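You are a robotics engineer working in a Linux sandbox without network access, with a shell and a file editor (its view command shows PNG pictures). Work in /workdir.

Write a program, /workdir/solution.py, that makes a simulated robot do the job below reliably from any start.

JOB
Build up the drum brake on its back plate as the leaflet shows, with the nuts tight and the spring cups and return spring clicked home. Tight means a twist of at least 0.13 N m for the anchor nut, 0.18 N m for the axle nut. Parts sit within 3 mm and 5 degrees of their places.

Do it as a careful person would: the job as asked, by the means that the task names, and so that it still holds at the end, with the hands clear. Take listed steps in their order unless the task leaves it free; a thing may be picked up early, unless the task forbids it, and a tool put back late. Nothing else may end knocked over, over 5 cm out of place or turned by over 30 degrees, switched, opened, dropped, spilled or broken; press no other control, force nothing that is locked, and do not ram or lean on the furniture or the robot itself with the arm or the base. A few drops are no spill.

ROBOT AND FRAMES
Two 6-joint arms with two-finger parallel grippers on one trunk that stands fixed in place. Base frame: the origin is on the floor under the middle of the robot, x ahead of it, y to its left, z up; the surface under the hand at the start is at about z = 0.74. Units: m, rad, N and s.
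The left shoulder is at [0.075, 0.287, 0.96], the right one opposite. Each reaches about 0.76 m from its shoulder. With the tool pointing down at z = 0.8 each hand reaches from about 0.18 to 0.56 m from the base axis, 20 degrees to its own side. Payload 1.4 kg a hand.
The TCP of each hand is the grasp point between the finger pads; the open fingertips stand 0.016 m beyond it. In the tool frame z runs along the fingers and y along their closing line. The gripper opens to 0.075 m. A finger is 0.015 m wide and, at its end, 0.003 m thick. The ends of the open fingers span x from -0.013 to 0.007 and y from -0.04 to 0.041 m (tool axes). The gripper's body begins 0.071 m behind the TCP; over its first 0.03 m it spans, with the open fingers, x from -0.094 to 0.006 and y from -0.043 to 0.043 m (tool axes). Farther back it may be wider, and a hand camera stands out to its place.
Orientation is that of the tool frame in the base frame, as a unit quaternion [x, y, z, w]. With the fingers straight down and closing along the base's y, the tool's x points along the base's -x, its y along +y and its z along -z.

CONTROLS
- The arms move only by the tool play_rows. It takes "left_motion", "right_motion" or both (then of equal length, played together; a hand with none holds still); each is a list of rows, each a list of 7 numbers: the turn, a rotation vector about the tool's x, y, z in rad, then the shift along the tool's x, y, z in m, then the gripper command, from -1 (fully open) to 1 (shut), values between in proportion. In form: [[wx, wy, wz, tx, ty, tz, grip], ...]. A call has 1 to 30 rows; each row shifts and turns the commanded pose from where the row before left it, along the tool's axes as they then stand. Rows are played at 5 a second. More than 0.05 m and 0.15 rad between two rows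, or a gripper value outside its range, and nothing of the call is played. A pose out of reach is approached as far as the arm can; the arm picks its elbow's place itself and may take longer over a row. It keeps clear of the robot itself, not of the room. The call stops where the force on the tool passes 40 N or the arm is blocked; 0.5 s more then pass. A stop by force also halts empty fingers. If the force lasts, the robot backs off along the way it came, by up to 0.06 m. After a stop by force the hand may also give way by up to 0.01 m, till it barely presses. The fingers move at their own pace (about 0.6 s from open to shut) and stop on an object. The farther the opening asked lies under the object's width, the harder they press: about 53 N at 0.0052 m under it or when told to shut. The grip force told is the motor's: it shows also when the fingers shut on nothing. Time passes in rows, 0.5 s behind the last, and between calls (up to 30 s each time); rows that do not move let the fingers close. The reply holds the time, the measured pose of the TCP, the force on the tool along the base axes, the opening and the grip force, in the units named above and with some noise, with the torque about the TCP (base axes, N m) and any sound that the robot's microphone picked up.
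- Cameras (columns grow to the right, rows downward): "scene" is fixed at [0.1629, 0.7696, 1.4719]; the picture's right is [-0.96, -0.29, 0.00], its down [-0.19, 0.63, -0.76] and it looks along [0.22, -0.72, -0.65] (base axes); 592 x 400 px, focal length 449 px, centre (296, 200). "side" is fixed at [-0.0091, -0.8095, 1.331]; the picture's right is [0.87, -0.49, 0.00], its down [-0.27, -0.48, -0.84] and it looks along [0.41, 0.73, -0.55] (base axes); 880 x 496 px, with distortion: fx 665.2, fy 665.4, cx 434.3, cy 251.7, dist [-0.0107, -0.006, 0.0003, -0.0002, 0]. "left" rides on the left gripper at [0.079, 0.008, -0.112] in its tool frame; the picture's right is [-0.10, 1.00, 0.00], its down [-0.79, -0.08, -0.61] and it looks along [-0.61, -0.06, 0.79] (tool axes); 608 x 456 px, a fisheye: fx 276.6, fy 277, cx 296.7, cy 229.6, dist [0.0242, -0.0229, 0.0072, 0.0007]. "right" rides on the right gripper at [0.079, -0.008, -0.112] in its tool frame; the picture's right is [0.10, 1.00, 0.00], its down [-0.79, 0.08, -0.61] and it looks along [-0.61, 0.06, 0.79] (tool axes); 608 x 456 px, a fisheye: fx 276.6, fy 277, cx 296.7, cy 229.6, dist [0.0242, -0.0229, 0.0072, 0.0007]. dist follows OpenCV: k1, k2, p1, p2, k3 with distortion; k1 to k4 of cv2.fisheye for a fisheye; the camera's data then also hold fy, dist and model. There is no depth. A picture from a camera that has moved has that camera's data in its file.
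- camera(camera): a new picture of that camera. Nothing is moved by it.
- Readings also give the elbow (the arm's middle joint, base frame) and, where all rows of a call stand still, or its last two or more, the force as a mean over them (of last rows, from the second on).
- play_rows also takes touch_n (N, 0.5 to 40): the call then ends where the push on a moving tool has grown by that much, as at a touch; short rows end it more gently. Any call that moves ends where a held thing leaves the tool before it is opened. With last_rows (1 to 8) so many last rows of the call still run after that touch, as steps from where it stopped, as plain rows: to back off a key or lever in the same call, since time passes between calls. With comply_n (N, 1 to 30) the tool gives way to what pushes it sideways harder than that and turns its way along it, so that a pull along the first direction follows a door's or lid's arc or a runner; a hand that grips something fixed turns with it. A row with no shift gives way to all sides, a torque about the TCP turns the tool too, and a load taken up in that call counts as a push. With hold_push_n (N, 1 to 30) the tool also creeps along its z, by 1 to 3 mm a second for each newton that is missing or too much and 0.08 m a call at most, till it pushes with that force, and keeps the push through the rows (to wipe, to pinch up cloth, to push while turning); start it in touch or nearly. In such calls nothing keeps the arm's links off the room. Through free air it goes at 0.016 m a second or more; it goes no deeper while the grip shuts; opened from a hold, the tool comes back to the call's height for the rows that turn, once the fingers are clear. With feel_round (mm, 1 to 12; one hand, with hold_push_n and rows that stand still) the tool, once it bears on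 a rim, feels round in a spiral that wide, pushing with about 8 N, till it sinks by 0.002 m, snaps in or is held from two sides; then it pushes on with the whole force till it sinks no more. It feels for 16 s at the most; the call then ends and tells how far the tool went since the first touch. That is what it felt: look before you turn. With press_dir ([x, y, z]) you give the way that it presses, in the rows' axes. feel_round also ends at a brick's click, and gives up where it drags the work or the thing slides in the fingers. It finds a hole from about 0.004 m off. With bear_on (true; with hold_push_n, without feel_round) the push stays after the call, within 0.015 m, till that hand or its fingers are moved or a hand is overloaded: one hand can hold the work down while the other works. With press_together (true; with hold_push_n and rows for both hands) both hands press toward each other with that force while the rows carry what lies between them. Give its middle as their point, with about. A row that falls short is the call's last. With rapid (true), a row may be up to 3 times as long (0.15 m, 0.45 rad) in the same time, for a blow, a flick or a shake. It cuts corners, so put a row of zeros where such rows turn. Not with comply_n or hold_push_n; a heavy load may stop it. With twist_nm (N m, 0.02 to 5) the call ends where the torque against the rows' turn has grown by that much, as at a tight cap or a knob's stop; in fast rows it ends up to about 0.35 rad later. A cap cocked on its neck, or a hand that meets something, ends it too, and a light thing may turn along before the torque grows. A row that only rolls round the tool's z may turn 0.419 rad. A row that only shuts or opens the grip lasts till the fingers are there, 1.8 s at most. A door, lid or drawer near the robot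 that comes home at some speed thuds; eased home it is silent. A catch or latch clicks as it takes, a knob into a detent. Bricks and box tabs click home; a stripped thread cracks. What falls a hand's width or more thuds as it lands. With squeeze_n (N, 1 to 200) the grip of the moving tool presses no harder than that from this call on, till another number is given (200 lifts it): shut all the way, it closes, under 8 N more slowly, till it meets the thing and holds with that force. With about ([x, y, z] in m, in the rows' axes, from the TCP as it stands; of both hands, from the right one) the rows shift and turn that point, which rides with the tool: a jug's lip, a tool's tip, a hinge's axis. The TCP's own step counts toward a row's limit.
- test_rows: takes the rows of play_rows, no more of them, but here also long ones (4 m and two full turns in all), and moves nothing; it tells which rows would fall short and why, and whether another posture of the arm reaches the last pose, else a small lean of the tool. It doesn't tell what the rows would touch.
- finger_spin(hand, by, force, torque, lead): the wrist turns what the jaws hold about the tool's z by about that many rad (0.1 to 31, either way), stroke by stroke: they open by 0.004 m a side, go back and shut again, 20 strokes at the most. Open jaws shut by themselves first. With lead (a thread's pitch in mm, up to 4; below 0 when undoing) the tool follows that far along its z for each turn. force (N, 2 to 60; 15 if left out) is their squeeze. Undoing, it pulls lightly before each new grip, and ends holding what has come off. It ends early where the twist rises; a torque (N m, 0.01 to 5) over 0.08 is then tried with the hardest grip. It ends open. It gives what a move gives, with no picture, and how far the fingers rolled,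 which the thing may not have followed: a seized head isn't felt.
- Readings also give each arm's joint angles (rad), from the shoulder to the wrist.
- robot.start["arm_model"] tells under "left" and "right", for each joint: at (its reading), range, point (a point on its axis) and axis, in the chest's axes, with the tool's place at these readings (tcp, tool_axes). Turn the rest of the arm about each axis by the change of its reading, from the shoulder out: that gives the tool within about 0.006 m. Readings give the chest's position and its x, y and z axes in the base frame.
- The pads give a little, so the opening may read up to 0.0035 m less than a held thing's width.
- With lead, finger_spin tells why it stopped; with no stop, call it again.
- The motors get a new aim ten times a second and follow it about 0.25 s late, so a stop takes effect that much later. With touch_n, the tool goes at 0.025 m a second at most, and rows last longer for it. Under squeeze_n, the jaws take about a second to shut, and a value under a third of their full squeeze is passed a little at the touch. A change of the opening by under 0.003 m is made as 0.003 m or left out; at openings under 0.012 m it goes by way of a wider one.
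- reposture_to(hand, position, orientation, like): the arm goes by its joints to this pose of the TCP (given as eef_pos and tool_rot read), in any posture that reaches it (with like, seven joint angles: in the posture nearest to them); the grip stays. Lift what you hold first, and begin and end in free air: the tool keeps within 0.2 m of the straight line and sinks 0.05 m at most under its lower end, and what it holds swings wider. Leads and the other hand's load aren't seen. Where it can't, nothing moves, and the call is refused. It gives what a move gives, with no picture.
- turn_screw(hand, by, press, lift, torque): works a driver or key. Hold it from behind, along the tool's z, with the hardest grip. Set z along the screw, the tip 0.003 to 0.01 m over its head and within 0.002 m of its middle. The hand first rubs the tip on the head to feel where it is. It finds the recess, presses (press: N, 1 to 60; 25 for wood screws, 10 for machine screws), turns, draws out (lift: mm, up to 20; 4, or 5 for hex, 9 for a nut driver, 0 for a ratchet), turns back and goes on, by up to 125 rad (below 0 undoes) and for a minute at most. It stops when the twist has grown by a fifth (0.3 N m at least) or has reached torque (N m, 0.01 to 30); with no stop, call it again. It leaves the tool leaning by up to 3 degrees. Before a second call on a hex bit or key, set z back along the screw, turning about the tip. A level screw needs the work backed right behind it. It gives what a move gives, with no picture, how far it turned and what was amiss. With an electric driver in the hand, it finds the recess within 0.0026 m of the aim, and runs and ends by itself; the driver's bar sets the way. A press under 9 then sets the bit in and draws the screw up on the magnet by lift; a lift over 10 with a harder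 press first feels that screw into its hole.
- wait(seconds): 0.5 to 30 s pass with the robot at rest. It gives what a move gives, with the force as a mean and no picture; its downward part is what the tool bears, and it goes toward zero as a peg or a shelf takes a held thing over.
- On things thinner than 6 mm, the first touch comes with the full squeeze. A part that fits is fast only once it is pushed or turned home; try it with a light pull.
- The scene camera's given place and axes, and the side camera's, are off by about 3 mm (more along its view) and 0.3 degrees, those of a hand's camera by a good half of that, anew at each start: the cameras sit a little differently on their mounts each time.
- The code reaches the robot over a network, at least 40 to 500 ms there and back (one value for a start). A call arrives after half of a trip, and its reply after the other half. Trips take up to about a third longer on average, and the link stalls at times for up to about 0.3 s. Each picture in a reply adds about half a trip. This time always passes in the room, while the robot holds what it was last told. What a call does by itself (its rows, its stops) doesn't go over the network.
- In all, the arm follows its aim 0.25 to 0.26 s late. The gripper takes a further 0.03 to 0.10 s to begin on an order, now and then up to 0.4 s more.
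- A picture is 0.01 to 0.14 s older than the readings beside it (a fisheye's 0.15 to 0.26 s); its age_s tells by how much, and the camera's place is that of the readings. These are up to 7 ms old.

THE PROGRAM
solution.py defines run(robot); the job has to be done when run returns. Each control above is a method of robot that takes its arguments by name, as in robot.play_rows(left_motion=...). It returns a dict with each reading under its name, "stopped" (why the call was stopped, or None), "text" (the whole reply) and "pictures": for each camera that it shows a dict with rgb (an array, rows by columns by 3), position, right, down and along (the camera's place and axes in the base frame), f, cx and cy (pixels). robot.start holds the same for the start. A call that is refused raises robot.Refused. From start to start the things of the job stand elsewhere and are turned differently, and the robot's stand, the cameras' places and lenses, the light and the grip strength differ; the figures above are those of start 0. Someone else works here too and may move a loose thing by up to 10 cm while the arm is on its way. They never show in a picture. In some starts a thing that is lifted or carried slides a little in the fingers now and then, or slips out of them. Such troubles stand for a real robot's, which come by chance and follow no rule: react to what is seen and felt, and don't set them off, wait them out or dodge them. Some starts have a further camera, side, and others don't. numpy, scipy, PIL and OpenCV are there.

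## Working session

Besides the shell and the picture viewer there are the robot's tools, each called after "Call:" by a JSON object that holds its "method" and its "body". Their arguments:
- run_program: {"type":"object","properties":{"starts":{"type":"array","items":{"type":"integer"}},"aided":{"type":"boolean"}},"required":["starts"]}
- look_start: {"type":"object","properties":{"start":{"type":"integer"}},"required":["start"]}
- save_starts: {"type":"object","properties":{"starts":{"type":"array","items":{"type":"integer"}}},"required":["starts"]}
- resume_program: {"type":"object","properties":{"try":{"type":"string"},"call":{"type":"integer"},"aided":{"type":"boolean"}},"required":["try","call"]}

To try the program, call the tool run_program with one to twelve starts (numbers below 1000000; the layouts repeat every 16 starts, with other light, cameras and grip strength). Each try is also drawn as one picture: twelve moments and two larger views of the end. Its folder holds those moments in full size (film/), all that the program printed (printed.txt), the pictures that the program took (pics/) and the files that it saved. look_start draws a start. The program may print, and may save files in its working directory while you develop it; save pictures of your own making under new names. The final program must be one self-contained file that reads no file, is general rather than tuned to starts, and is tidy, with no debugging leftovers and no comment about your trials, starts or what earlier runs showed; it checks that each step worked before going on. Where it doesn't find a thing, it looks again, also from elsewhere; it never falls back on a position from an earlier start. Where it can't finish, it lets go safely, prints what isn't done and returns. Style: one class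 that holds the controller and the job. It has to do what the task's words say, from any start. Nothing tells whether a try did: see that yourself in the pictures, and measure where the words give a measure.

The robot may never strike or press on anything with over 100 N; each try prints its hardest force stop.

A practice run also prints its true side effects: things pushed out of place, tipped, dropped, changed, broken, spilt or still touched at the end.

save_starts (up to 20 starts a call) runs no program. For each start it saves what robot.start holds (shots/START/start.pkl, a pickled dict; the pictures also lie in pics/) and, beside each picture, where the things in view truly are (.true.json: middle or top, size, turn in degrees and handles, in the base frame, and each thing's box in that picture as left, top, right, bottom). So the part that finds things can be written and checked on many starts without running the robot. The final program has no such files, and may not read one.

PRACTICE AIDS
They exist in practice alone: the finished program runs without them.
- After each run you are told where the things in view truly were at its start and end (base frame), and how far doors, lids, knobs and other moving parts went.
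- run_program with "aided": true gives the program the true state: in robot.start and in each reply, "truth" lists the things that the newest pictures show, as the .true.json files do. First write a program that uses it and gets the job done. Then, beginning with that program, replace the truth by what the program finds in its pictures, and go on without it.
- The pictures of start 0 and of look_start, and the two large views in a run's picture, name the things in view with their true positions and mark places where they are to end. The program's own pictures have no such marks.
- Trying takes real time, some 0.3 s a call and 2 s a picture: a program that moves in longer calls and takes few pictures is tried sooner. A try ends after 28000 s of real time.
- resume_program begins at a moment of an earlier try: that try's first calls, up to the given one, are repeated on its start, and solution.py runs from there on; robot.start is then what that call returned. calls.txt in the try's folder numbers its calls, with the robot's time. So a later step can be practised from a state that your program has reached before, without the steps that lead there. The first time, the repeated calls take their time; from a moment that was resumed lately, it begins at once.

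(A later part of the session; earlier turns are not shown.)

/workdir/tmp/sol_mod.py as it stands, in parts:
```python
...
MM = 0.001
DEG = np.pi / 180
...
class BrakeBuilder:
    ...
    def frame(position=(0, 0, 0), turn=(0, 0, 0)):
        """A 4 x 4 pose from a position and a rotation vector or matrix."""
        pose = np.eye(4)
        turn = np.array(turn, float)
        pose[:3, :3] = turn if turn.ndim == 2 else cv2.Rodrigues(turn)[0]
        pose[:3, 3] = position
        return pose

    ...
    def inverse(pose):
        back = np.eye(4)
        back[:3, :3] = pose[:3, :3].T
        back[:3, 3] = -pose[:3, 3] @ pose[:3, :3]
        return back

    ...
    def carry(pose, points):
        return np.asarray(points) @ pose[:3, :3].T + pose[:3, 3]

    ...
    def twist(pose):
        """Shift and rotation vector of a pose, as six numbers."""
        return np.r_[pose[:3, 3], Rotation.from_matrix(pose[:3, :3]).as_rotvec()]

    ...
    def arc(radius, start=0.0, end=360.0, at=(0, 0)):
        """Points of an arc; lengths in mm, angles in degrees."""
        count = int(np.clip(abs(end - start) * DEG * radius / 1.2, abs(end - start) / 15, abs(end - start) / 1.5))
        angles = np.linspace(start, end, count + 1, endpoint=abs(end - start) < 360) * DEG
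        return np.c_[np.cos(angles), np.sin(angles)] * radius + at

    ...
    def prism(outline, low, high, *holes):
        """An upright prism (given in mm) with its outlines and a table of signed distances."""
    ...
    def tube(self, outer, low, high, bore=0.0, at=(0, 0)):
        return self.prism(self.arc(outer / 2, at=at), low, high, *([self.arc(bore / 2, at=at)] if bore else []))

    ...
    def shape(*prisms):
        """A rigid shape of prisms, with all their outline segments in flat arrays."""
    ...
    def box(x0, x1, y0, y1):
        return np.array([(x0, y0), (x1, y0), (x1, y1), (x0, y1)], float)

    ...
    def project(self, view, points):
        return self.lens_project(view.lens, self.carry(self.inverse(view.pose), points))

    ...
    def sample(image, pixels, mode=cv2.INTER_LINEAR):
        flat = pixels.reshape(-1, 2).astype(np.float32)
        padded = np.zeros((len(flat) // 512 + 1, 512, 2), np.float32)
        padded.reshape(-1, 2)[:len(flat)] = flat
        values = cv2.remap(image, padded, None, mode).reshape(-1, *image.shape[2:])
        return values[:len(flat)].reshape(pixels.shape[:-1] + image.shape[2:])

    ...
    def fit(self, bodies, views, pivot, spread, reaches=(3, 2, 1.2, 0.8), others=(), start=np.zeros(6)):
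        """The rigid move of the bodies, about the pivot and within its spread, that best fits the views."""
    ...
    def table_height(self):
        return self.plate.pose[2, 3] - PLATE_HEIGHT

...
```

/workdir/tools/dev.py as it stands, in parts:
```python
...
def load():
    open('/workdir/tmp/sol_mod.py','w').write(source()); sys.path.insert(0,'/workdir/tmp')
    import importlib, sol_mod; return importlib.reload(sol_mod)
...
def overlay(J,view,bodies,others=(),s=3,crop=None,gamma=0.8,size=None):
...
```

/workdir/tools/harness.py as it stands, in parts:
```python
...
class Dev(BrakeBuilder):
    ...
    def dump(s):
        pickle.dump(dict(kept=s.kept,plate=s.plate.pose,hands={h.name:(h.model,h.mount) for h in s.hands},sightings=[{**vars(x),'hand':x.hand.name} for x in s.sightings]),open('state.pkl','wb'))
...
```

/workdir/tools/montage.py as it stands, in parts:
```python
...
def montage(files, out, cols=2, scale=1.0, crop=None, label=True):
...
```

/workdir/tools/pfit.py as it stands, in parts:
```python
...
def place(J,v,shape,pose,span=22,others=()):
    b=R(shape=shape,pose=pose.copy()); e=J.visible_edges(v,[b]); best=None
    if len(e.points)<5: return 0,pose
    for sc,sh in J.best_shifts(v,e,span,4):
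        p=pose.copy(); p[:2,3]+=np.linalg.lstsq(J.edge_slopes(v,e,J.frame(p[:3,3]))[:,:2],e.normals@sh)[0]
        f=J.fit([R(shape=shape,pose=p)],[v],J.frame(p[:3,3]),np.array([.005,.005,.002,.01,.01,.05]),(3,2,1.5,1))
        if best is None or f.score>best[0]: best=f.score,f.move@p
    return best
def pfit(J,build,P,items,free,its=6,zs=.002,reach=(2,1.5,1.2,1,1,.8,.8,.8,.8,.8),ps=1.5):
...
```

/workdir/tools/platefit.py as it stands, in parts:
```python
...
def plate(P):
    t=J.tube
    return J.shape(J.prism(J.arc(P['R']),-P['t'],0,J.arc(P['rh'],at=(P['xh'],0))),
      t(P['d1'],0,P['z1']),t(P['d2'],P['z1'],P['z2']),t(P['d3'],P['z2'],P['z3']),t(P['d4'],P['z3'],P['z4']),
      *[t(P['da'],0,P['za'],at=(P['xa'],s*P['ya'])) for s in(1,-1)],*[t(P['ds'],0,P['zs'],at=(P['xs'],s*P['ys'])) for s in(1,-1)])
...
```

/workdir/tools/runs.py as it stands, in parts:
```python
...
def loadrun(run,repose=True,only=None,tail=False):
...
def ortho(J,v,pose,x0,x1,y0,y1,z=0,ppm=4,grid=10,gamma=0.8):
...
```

View /workdir/tmp/m.png

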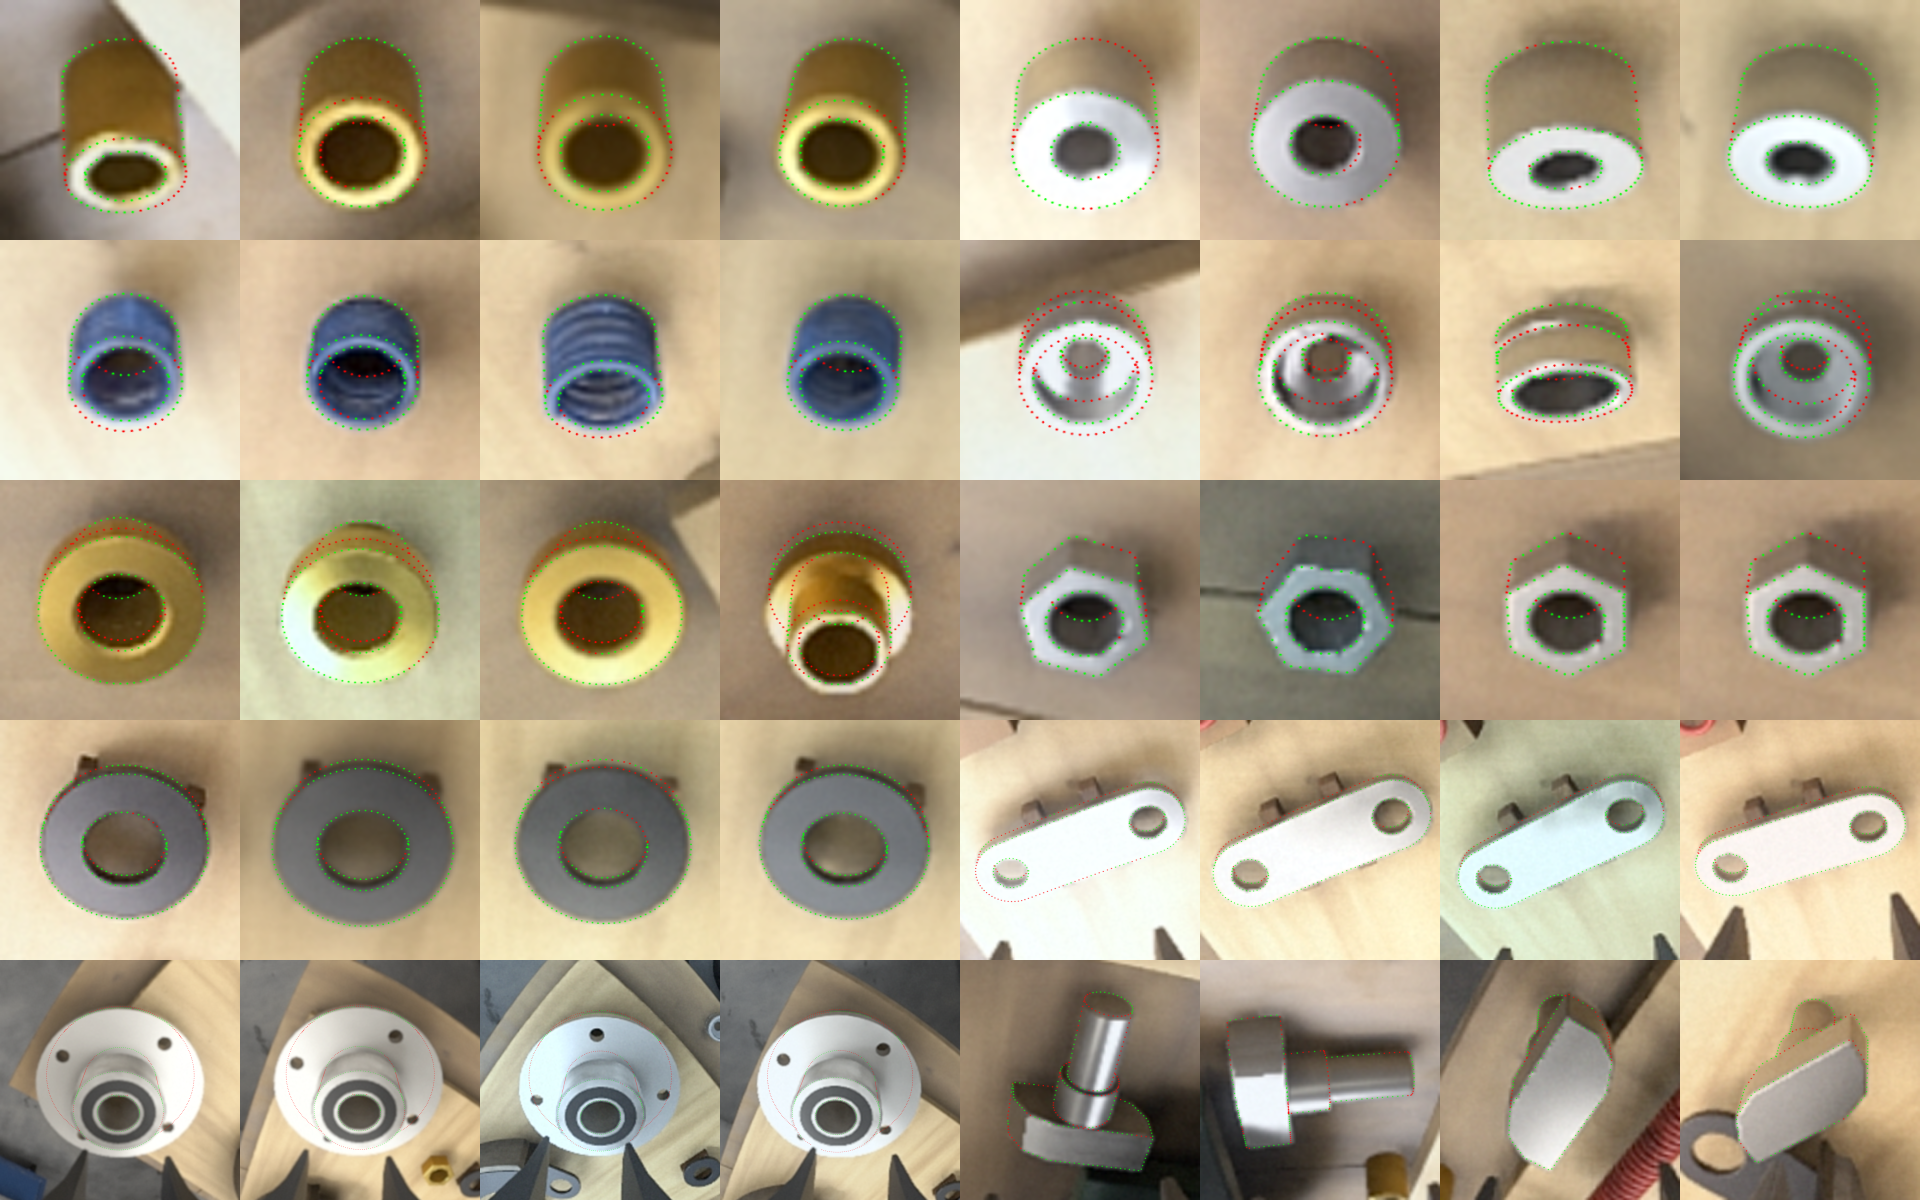

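```bash
cd /workdir; export OMP_NUM_THREADS=1 OPENBLAS_NUM_THREADS=1
python tmp/t10.py | grep -A1 '^link'
cat > tmp/t11.py <<'E'
import sys; sys.path.insert(0,'/workdir/tools')
from pfit import *
RUN={s:loadrun('runs/009_start%d'%s,only=lambda k:'hub' in k['tag'] or 'shoe' in k['tag']) for s in (2,4,7,9,12,13)}
J=RUN[2][0]; tube,prism,shape,arc=J.tube,J.prism,J.shape,J.arc
def shoe(P,a):
    m=np.array([1,a]); ex,ey,nx,ny=P['ex'],P['ey'],P['nx'],P['ny']
    web=np.vstack([arc(P['ri'],P['a1'],P['a2']),arc(P['re'],P['e1'],-180,(ex,ey)),arc(P['rw'],P['w2'],P['w1']),arc(P['rn'],0,P['n1'],(nx,ny))])
    wall=np.vstack([arc(P['ro'],P['w1'],P['w2']),arc(P['rw'],P['w2'],P['w1'])]); lin=np.vstack([arc(P['rl'],P['l1'],P['l2']),arc(P['ro'],P['l2'],P['l1'])])
    return shape(prism(web*m,P['z0'],P['z1'],arc(P['de']/2,at=(ex,ey))*m,arc(P['ds']/2,at=(0,88))*m),prism(wall*m,0,P['h']),prism(lin*m,34-P['hl'],P['hl']),
       tube(P['dp'],P['z1'],P['zp'],at=(nx,ny*a)),tube(P['dq'],P['z1'],P['zq'],at=(P['qx'],P['qy']*a)))
PS=dict(ri=72,a1=35,a2=148,re=16.5,e1=-10,ex=-80,ey=24,rw=106.5,w1=34,w2=147,rn=11,n1=-130,nx=80,ny=24,ro=110,rl=116,l1=39,l2=142,z0=15,z1=19,de=18.5,ds=8,h=34,hl=33,dp=8,zp=33,dq=5.5,zq=29,qx=45.5,qy=73.5)
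B={'hub':(dict(F=96,f0=18,f=24,D=46,d=21.6,h=52,r1=13,r2=20),'F f0 f D d r1 r2',lambda P,a:shape(tube(P['D'],0,P['f0'],P['d']),tube(P['F'],P['f0'],P['f'],P['d']),tube(P['D'],P['f'],P['h'],P['d']),tube(P['r2']*2,51,52.01,P['r1']*2))),
'shoe':(PS,' '.join(k for k in PS if k not in('ex','ey','h')),shoe)}
ims=[]
for k,(P,free,build) in B.items():
    items=[]; SS={a:build(P,a) for a in(1,-1)}
    for s,(J,V,T) in RUN.items():
        for v in V:
            if k not in v.tag: continue
            t=[t for t in T if t['name']==v.tag][0]; a=-1 if 'right' in v.tag else 1; S=SS[a]
            if t['tilt']>2: continue
            pose=J.frame(t['centre'],(0,0,(t['yaw']+90)*DEG))@J.frame((0,-0.062*a*(k=='shoe'),-t['size'][2]/2))
            best=place(J,v,S,pose,40)
            if best[0]>.2: best[1][2,3]=pose[2,3]; items.append([v,place(J,v,S,best[1],3)[1],a])
    print(k,len(items)); S=pfit(J,build,P,items,free.split(),zs=.002,its=8,reach=(5,4,3,2,1.5,1,1,.8),ps=3)
    for it in items[:2] if k=='hub' else items[-4:]: ims.append(cv2.resize(overlay(J,it[0],[R(shape=S[it[2]],pose=it[1])],s=3,size=260 if k=='hub' else 400),(640,640),interpolation=cv2.INTER_AREA))
    for it in items: it[0].fields=None
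montage(ims,'tmp/m.png',3)
E
time python tmp/t11.py
```

```text
link 6
r=11.84(0.06) s=24.08(0.10) d=11.83(0.12) h=5.19(0.15)
hub 12
F=98.62(0.12) f0=19.23(0.20) f=28.48(0.07) D=47.84(0.14) d=22.15(0.05) r1=12.91(0.02) r2=19.55(0.03)
 score [0.59 0.54 0.7  0.66 0.66 0.62 0.64 0.64 0.62 0.64 0.65 0.65]
 dz [-0.1 -0.8 -0.2 -0.6 -0.1 -0.5 -0.9 -0.3 -0.2  0.2  0.  -0.9]
shoe 24
ri=72.00(0.04) a1=32.62(1.55) a2=148.10(0.20) re=16.65(0.04) e1=-9.73(2.95) rw=106.95(0.04) w1=32.08(0.06) w2=148.04(0.05) rn=11.04(0.08) n1=-132.32(2.14) nx=81.76(0.10) ny=22.35(0.10) ro=110.02(0.04) rl=114.46(0.05) l1=37.85(0.23) l2=142.59(0.07) z0=15.21(0.08) z1=18.92(0.03) de=18.42(0.06) ds=8.59(0.06) hl=33.85(0.03) dp=7.36(0.11) zp=31.34(0.13) dq=4.29(0.08) zq=28.32(0.11) qx=45.46(0.10) qy=71.84(0.07)
 score [0.63 0.67 0.66 0.64 0.59 0.56 0.64 0.64 0.62 0.61 0.7  0.68 0.68 0.6  0.72 0.7  0.67 0.64 0.67 0.68 0.3  0.59 0.7  0.68]
 dz [-0.8 -0.6 -1.  -1.2 -0.3 -1.   0.1  0.3 -0.5  1.5  0.2 -1.  -0.4  1.2 -0.5 -0.8 -1.  -0.1 -0.3 -0.8 -1.3 -0.2 -0.7 -0.5]
real	0m23.920s
user	0m23.102s
sys	0m0.891s
```

View /workdir/tmp/m.png

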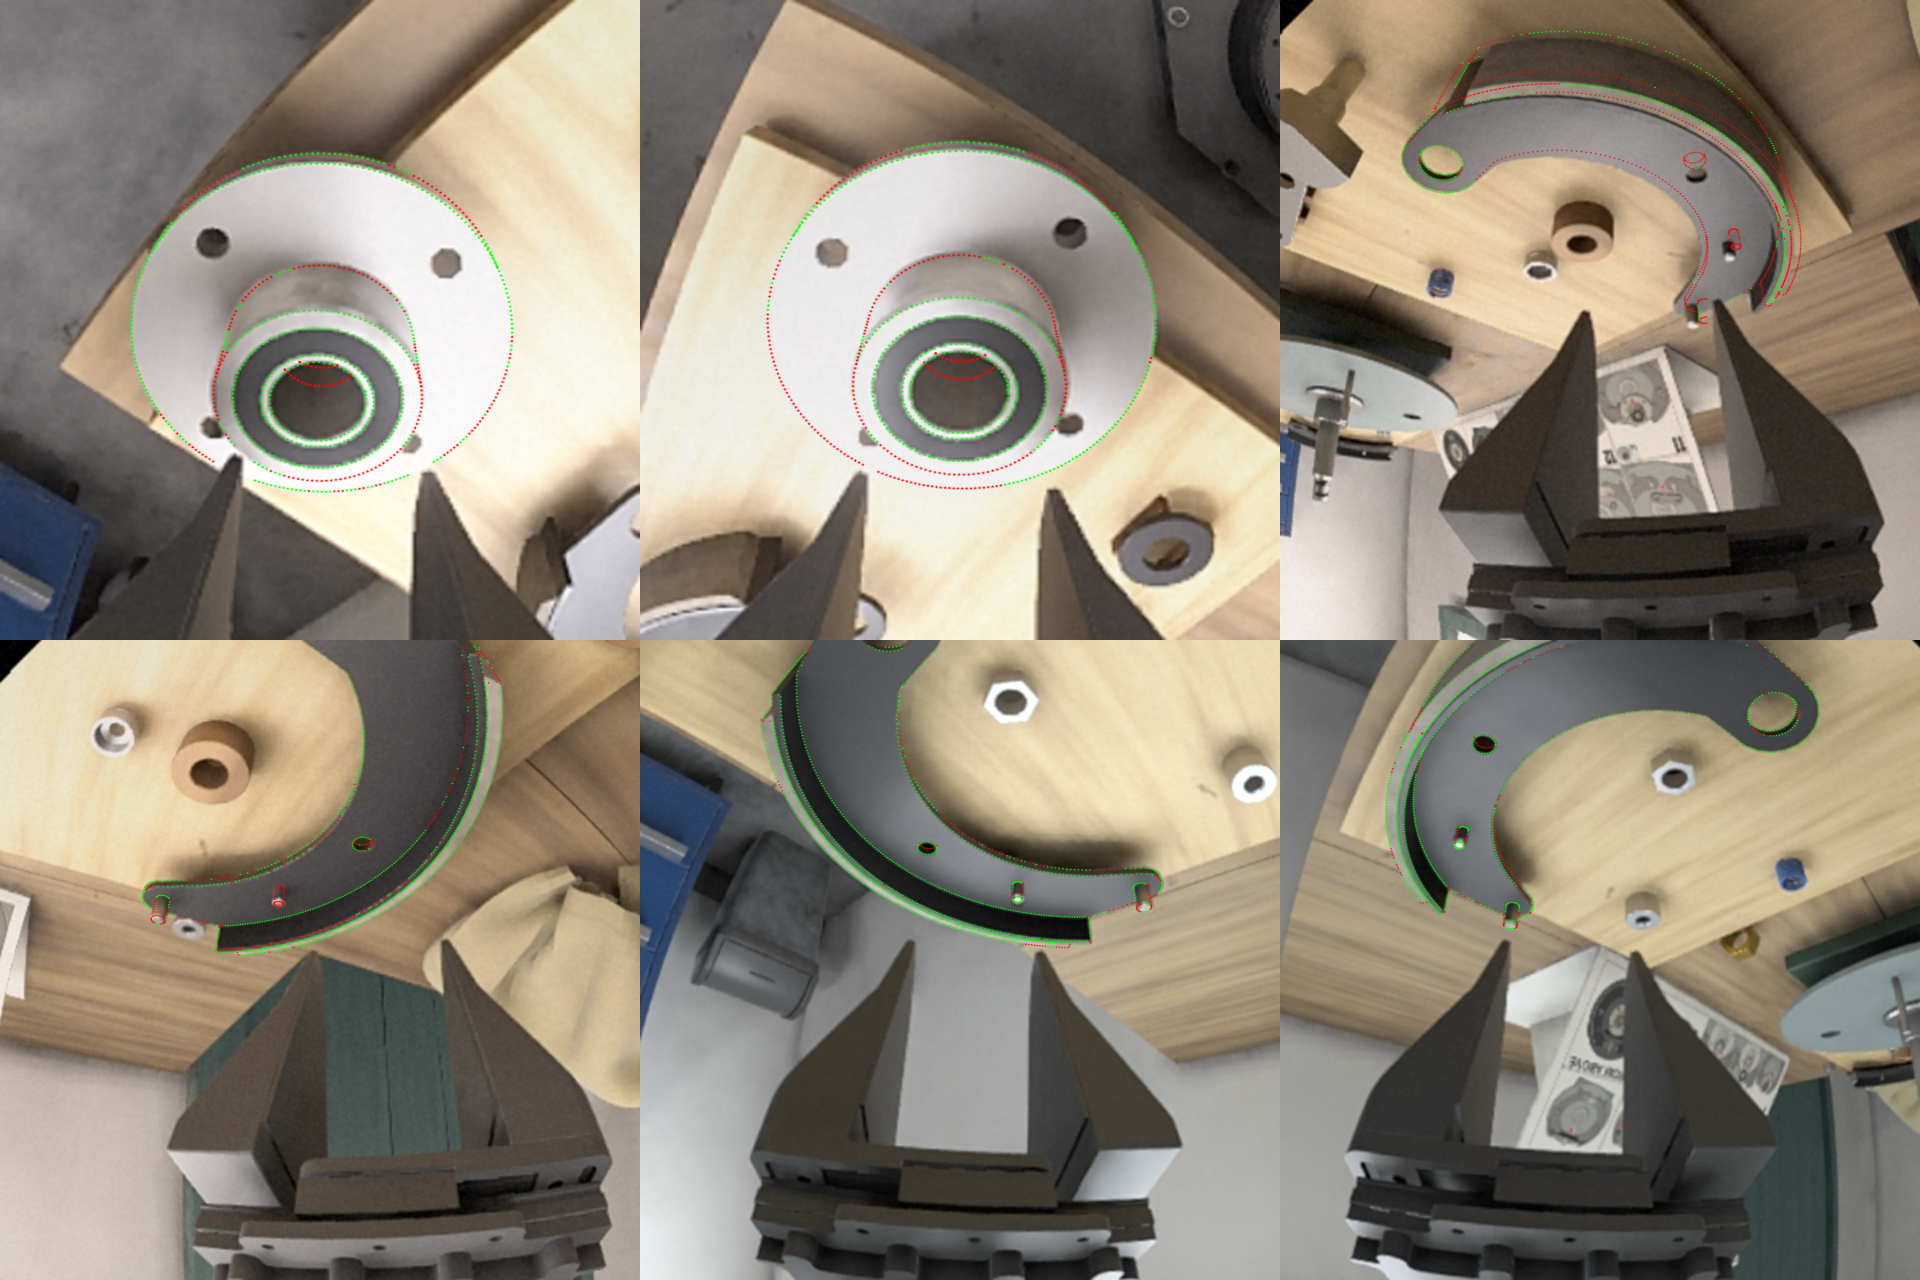

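```bash
cd /workdir; export OMP_NUM_THREADS=1 OPENBLAS_NUM_THREADS=1
cat > tmp/t12.py <<'E'
import sys; sys.path.insert(0,'/workdir/tools')
from runs import *
ims=[]
for s in map(int,sys.argv[1:]):
    J,V,T=loadrun('runs/009_start%d'%s,only=lambda k:k['tag']=='survey')
    ppm=1.4; xs=np.arange(830,160,-1/ppm); ys=np.arange(650,-650,-1/ppm); Y,X=np.meshgrid(ys,xs); W=np.stack([X*MM,Y*MM,0*X+J.table_height()+.012],-1)
    best=np.zeros(X.shape); out=np.zeros(X.shape+(3,),np.uint8)
    for v in V[:18]:
        px=J.project(v,W); d=v.pose[:3,3]-W; n=np.linalg.norm(d,axis=-1); q=(d[...,2]/n)**3/n*J.sample(v.free,px,cv2.INTER_NEAREST)
        m=q>best; out[m]=J.sample(v.rgb,px)[m][:,::-1]; best[m]=q[m]
    ims.append(out)
montage(ims,'tmp/m.png',1)
E
python tmp/t12.py 12
```

```text
(no output)
```

View /workdir/tmp/m.png

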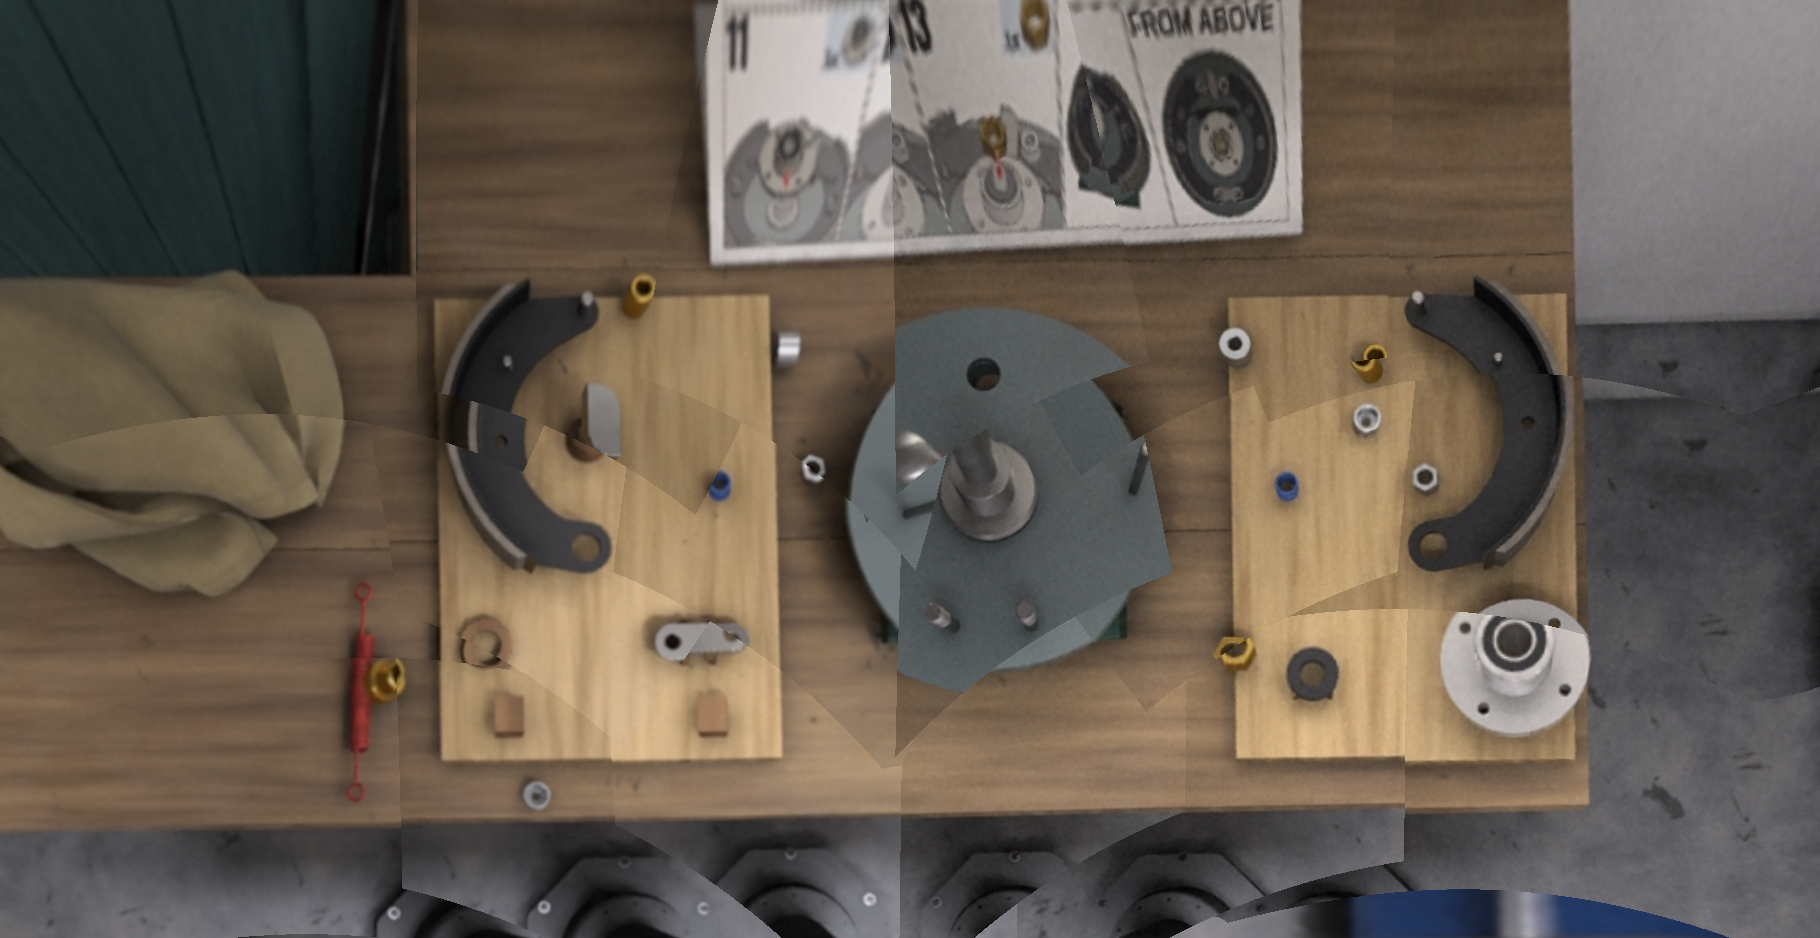

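```bash
cd /workdir; export OMP_NUM_THREADS=1 OPENBLAS_NUM_THREADS=1
cat > tmp/t13.py <<'E'
import sys; sys.path.insert(0,'/workdir/tools')
from runs import *
ims=[]; out={}
for s in (2,4,7,9,12,13):
    J,V,T=loadrun('runs/009_start%d'%s)
    ppm=.5; xs=np.arange(700,160,-1/ppm); ys=np.arange(650,-650,-1/ppm); Y,X=np.meshgrid(ys,xs); W=np.stack([X*MM,Y*MM,0*X+J.table_height()+.016],-1); acc=0
    for v in V[:18]:
        px=J.project(v,W); c=J.sample(v.rgb,px).astype(float); acc=acc+((c[...,0]>1.9*c[...,1])&(c[...,0]>1.7*c[...,2])&(c[...,0]>60))*J.sample(v.free,px,cv2.INTER_NEAREST)
    p=W[acc>=max(2,acc.max()*.6)]; c=p.mean(0); ax=np.linalg.svd(p-c,full_matrices=False)[2][0]; yaw=np.arctan2(ax[1],ax[0])-np.pi/2; print(s,c,yaw/DEG); out[s]=c,yaw
    ends=c+np.outer([-.08,0,.08],ax); vs=sorted([v for v in V if J.sample(v.free,J.project(v,ends),cv2.INTER_NEAREST).all()],key=lambda v:np.linalg.norm(v.pose[:3,3]-c))
    for v in vs[:2]: ims.append(ortho(J,v,J.frame(c,(0,0,yaw)),-25,25,-95,95,0,5,10))
pickle.dump(out,open('tmp/springs.pkl','wb'))
montage(ims,'tmp/m.png',2)
E
python tmp/t13.py
```

```text
2 [0.281 0.346 0.753] 1.998389302883911
4 [0.465 0.218 0.757] -0.4583130607909268
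7 [0.372 0.204 0.756] -0.5469550378832679
9 [0.388 0.471 0.757] -193.49893318508305
12 [0.345 0.384 0.756] -269.12029860049415
13 [0.436 0.254 0.755] -1.7898928107643879
```

View /workdir/tmp/m.png

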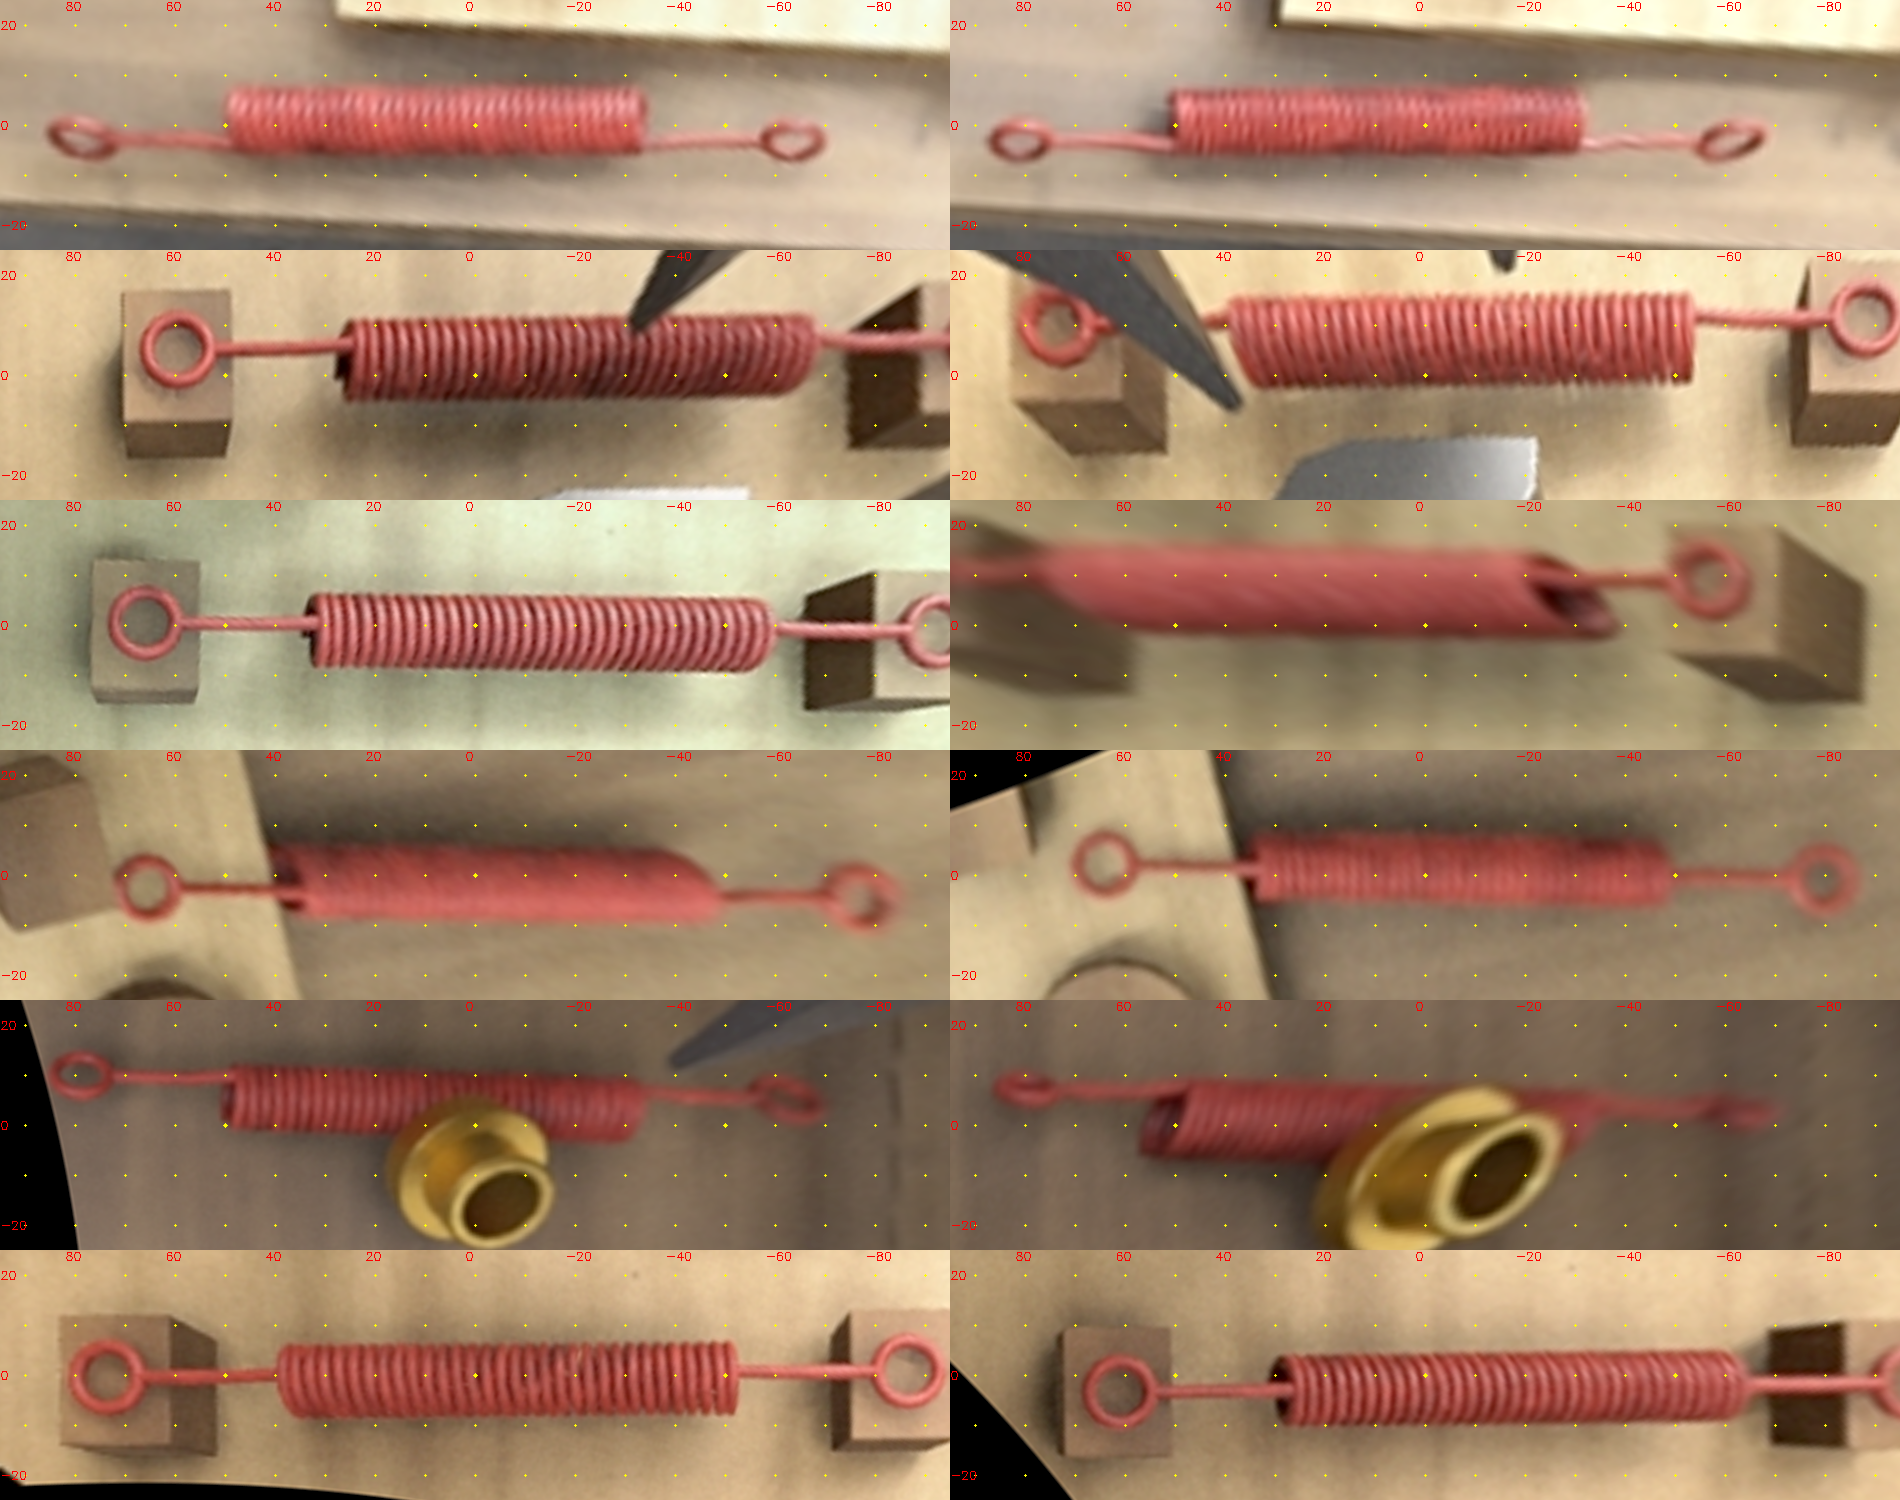

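```bash
cd /workdir; export OMP_NUM_THREADS=1 OPENBLAS_NUM_THREADS=1
cat > tmp/t14.py <<'E'
import sys; sys.path.insert(0,'/workdir/tools')
from pfit import *
RUN={s:loadrun('runs/009_start%d'%s) for s in (2,7,9,12,13)}
J=RUN[2][0]; tube,prism,shape,arc,box=J.tube,J.prism,J.shape,J.arc,J.box
slab=shape(prism(box(-165,165,-120,120),-12,0)); ims=[]; out={}
for s,(J,V,T) in RUN.items():
  for side in(1,-1):
    vs=[v for v in V[:18] if v.hand.side==-side]; best=(0,)
    for dx in np.arange(-.04,.041,.02):
      for dy in np.arange(-.04,.041,.02):
        p=J.frame(J.plate.pose[:3,3]+[dx,dy+side*.283,-.04]); b=R(shape=slab,pose=p)
        f=J.fit([b],vs[::2],p,np.array([.02,.02,.001,0,0,.04]),(10,6,3,2))
        if f.score>best[0]: best=f.score,f.move@p
    p=best[1]; f=J.fit([R(shape=slab,pose=p)],vs,p,np.array([.02,.02,.005,.02,.02,.04]),(3,2,1.5,1)); p=f.move@p; out[s,side]=p
    tw=J.twist(J.inverse(J.plate.pose)@p); print(s,side,'%.2f'%f.score,tw[:3]/MM,tw[3:]/DEG)
    for v in V: v.fields=None
pickle.dump(out,open('tmp/boards.pkl','wb'))
for s,side,c in[(13,1,(63,16)),(9,1,(-81,87)),(9,1,(-135,71)),(12,1,(-82,-66)),(12,1,(-135,-72)),(12,-1,(-106,64))]:
    J,V,T=RUN[s]; p=out[s,side]; w=J.carry(p,[c[0]*MM,c[1]*MM,0])
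    vs=sorted([v for v in V if J.sample(v.free,J.project(v,w[None]),cv2.INTER_NEAREST).all()],key=lambda v:np.linalg.norm(v.pose[:3,3]-w))
    for v in vs[:3]: ims.append(ortho(J,v,p,c[0]-40,c[0]+40,c[1]-40,c[1]+40,0,4,10))
montage(ims,'tmp/m.png',6)
E
time python tmp/t14.py
```

```text
2 1 0.59 [  0.026 281.07  -38.029] [ 0.315  0.019 -0.012]
2 -1 0.43 [  -5.526 -283.457  -38.042] [-0.312 -0.851  1.468]
7 1 0.47 [  1.636 281.467 -40.553] [-0.403  0.045 -0.112]
7 -1 0.49 [   0.212 -281.558  -39.201] [-0.208 -0.37   0.259]
9 1 0.41 [  0.964 281.463 -38.424] [1.422 0.072 0.149]
9 -1 0.50 [   1.262 -280.345  -40.004] [0.089 0.082 0.009]
12 1 0.42 [ -0.25  280.614 -39.709] [ 0.666 -0.088  0.351]
12 -1 0.24 [ -43.883 -284.602  -41.344] [-1.185 -0.169  0.064]
13 1 0.36 [  0.127 281.429 -38.209] [0.322 0.382 0.121]
13 -1 0.35 [   0.3   -281.491  -39.357] [-1.243 -0.342 -0.216]
real	0m12.010s
user	0m11.238s
sys	0m0.780s
```

View /workdir/tmp/m.png

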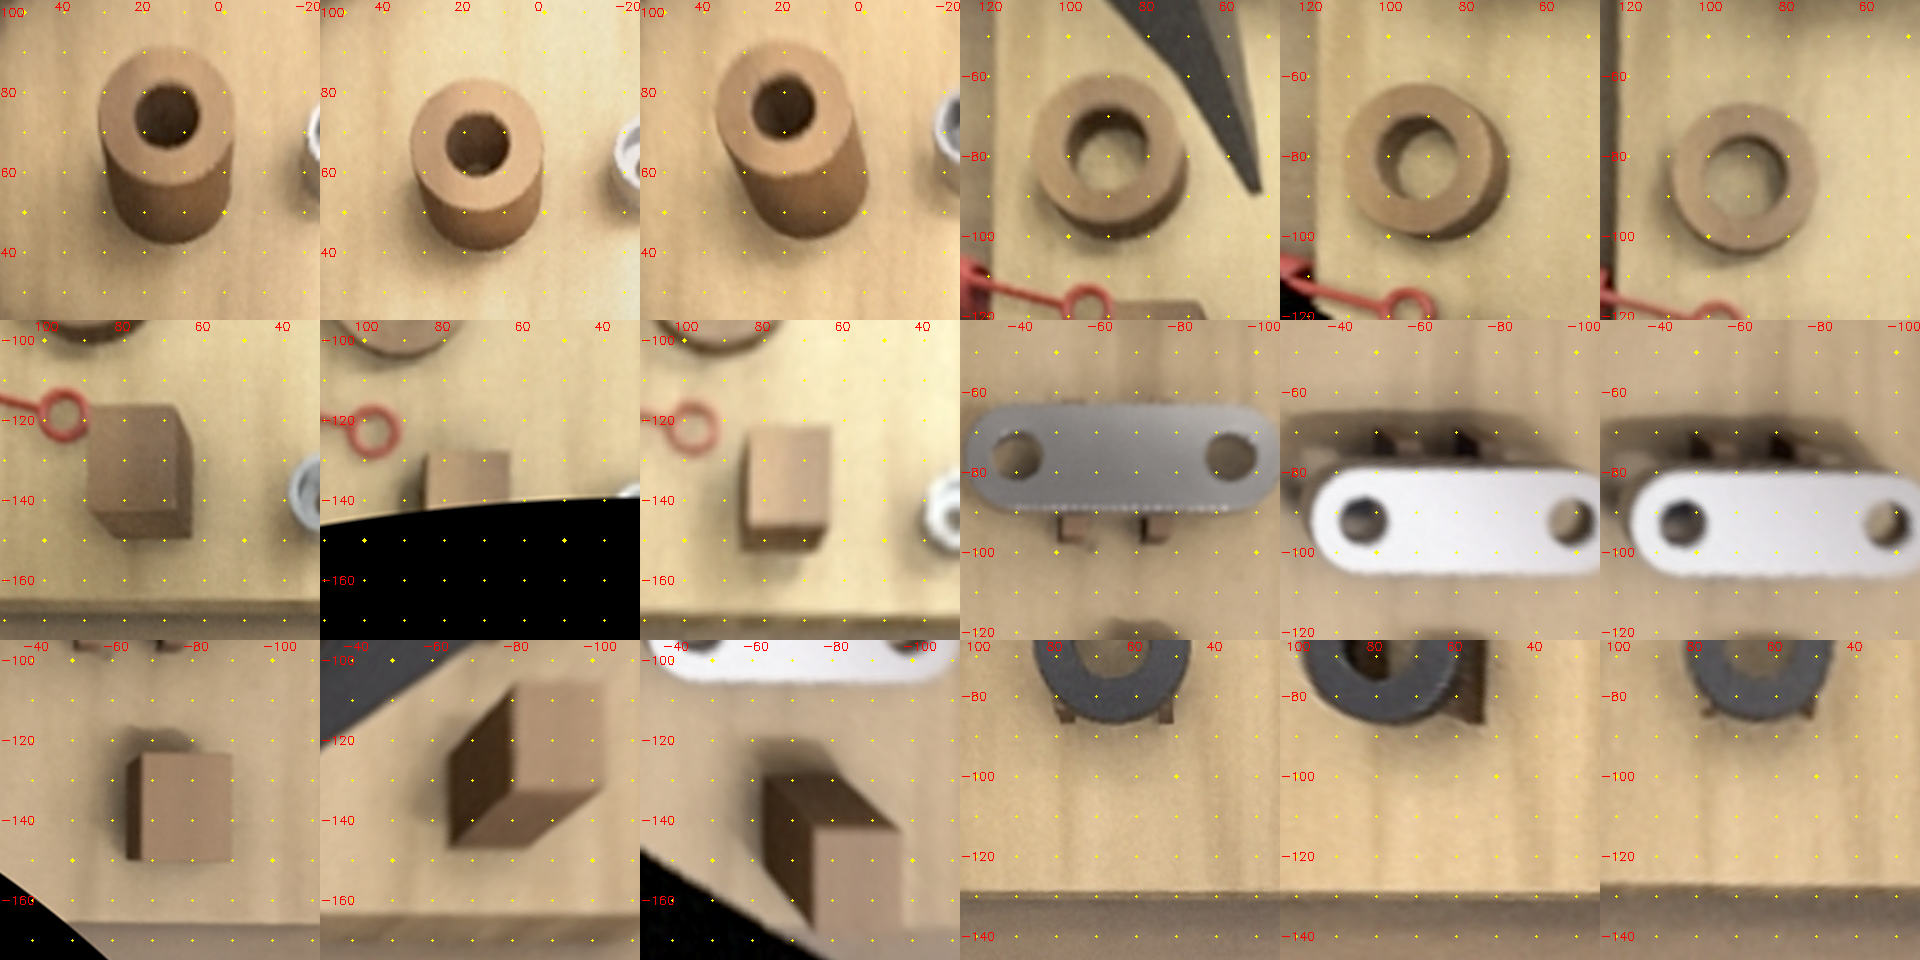

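```bash
cd /workdir; export OMP_NUM_THREADS=1 OPENBLAS_NUM_THREADS=1
cat > tmp/t15.py <<'E'
import sys; sys.path.insert(0,'/workdir/tools')
from pfit import *
RUN={s:loadrun('runs/009_start%d'%s) for s in (2,7,9,13)}
J=RUN[2][0]; tube,prism,shape,arc,box=J.tube,J.prism,J.shape,J.arc,J.box
BP=pickle.load(open('tmp/boards.pkl','rb')); ims=[]
def left(P,a):
    return shape(prism(box(-P['L'],P['L'],-P['W'],P['W']),-12,0),tube(P['D1'],0,P['h1'],P['d1'],(P['x1'],P['y1'])),tube(P['D2'],0,P['h2'],P['d2'],(P['x2'],P['y2'])),
      *[prism(box(P['x3']-P['a'],P['x3']+P['a'],y-P['b'],y+P['b']),0,P['h3']) for y in(P['y3'],P['y4'])])
P=dict(L=165,W=120,D1=31,h1=19,d1=14.5,x1=58,y1=15,D2=36,h2=8,d2=20,x2=-83,y2=88,x3=-137,a=12,b=10,y3=74,y4=-73,h3=17)
items=[]; S=left(P,0)
for s,(J,V,T) in RUN.items():
    for v in V:
        if v.hand.side>0: continue
        p=BP[s,1]; f=J.fit([R(shape=S,pose=p)],[v],p,np.array([.003,.003,.002,.01,.01,.01]),(4,3,2)); v.fields=None
        if f.amount>200 and f.score>.3 and len(items)<24: items.append([v,f.move@p,0])
print(len(items)); S=pfit(J,left,P,items,list(P),its=6,reach=(4,3,2,1.5,1,1),ps=3)[0]
for it in items[:2]: ims.append(overlay(J,it[0],[R(shape=S,pose=it[1])],s=1.5,crop=(0,0,608,400)))
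for it in items: it[0].fields=None
J,V,T=RUN[9]; p=BP[9,-1]
for c in[(-106,64),(-100,-80)]:
    w=J.carry(p,[c[0]*MM,c[1]*MM,0]); vs=sorted([v for v in V if J.sample(v.free,J.project(v,w[None]),cv2.INTER_NEAREST).all()],key=lambda v:np.linalg.norm(v.pose[:3,3]-w))
    ims.append(np.hstack([ortho(J,v,p,c[0]-60,c[0]+60,c[1]-45,c[1]+45,0,5,10) for v in vs[:2]]))
montage(ims,'tmp/m.png',2)
E
time python tmp/t15.py
```

```text
24
L=165.44(0.32) W=120.38(0.22) D1=30.77(0.10) h1=16.19(0.11) d1=15.34(0.09) x1=60.34(0.18) y1=15.30(0.10) D2=36.11(0.09) h2=7.09(0.07) d2=20.91(0.08) x2=-83.37(0.20) y2=88.69(0.17) x3=-138.70(0.28) a=11.86(0.04) b=9.93(0.04) y3=72.84(0.17) y4=-72.19(0.16) h3=16.20(0.09)
 score [0.65 0.62 0.63 0.66 0.6  0.67 0.67 0.64 0.61 0.52 0.55 0.54 0.51 0.51 0.52 0.46 0.62 0.61 0.54 0.44 0.39 0.46 0.36 0.66]
 dz [-0.5 -0.3  0.  -0.3  0.1  0.1  0.9  0.9  1.4 -0.2 -0.5  0.3  0.3 -0.3  0.2 -0.4  1.1 -0.3 -0.1  1.1  0.1  0.2 -0.9 -0.9]
real	0m10.882s
user	0m9.595s
sys	0m1.293s
```

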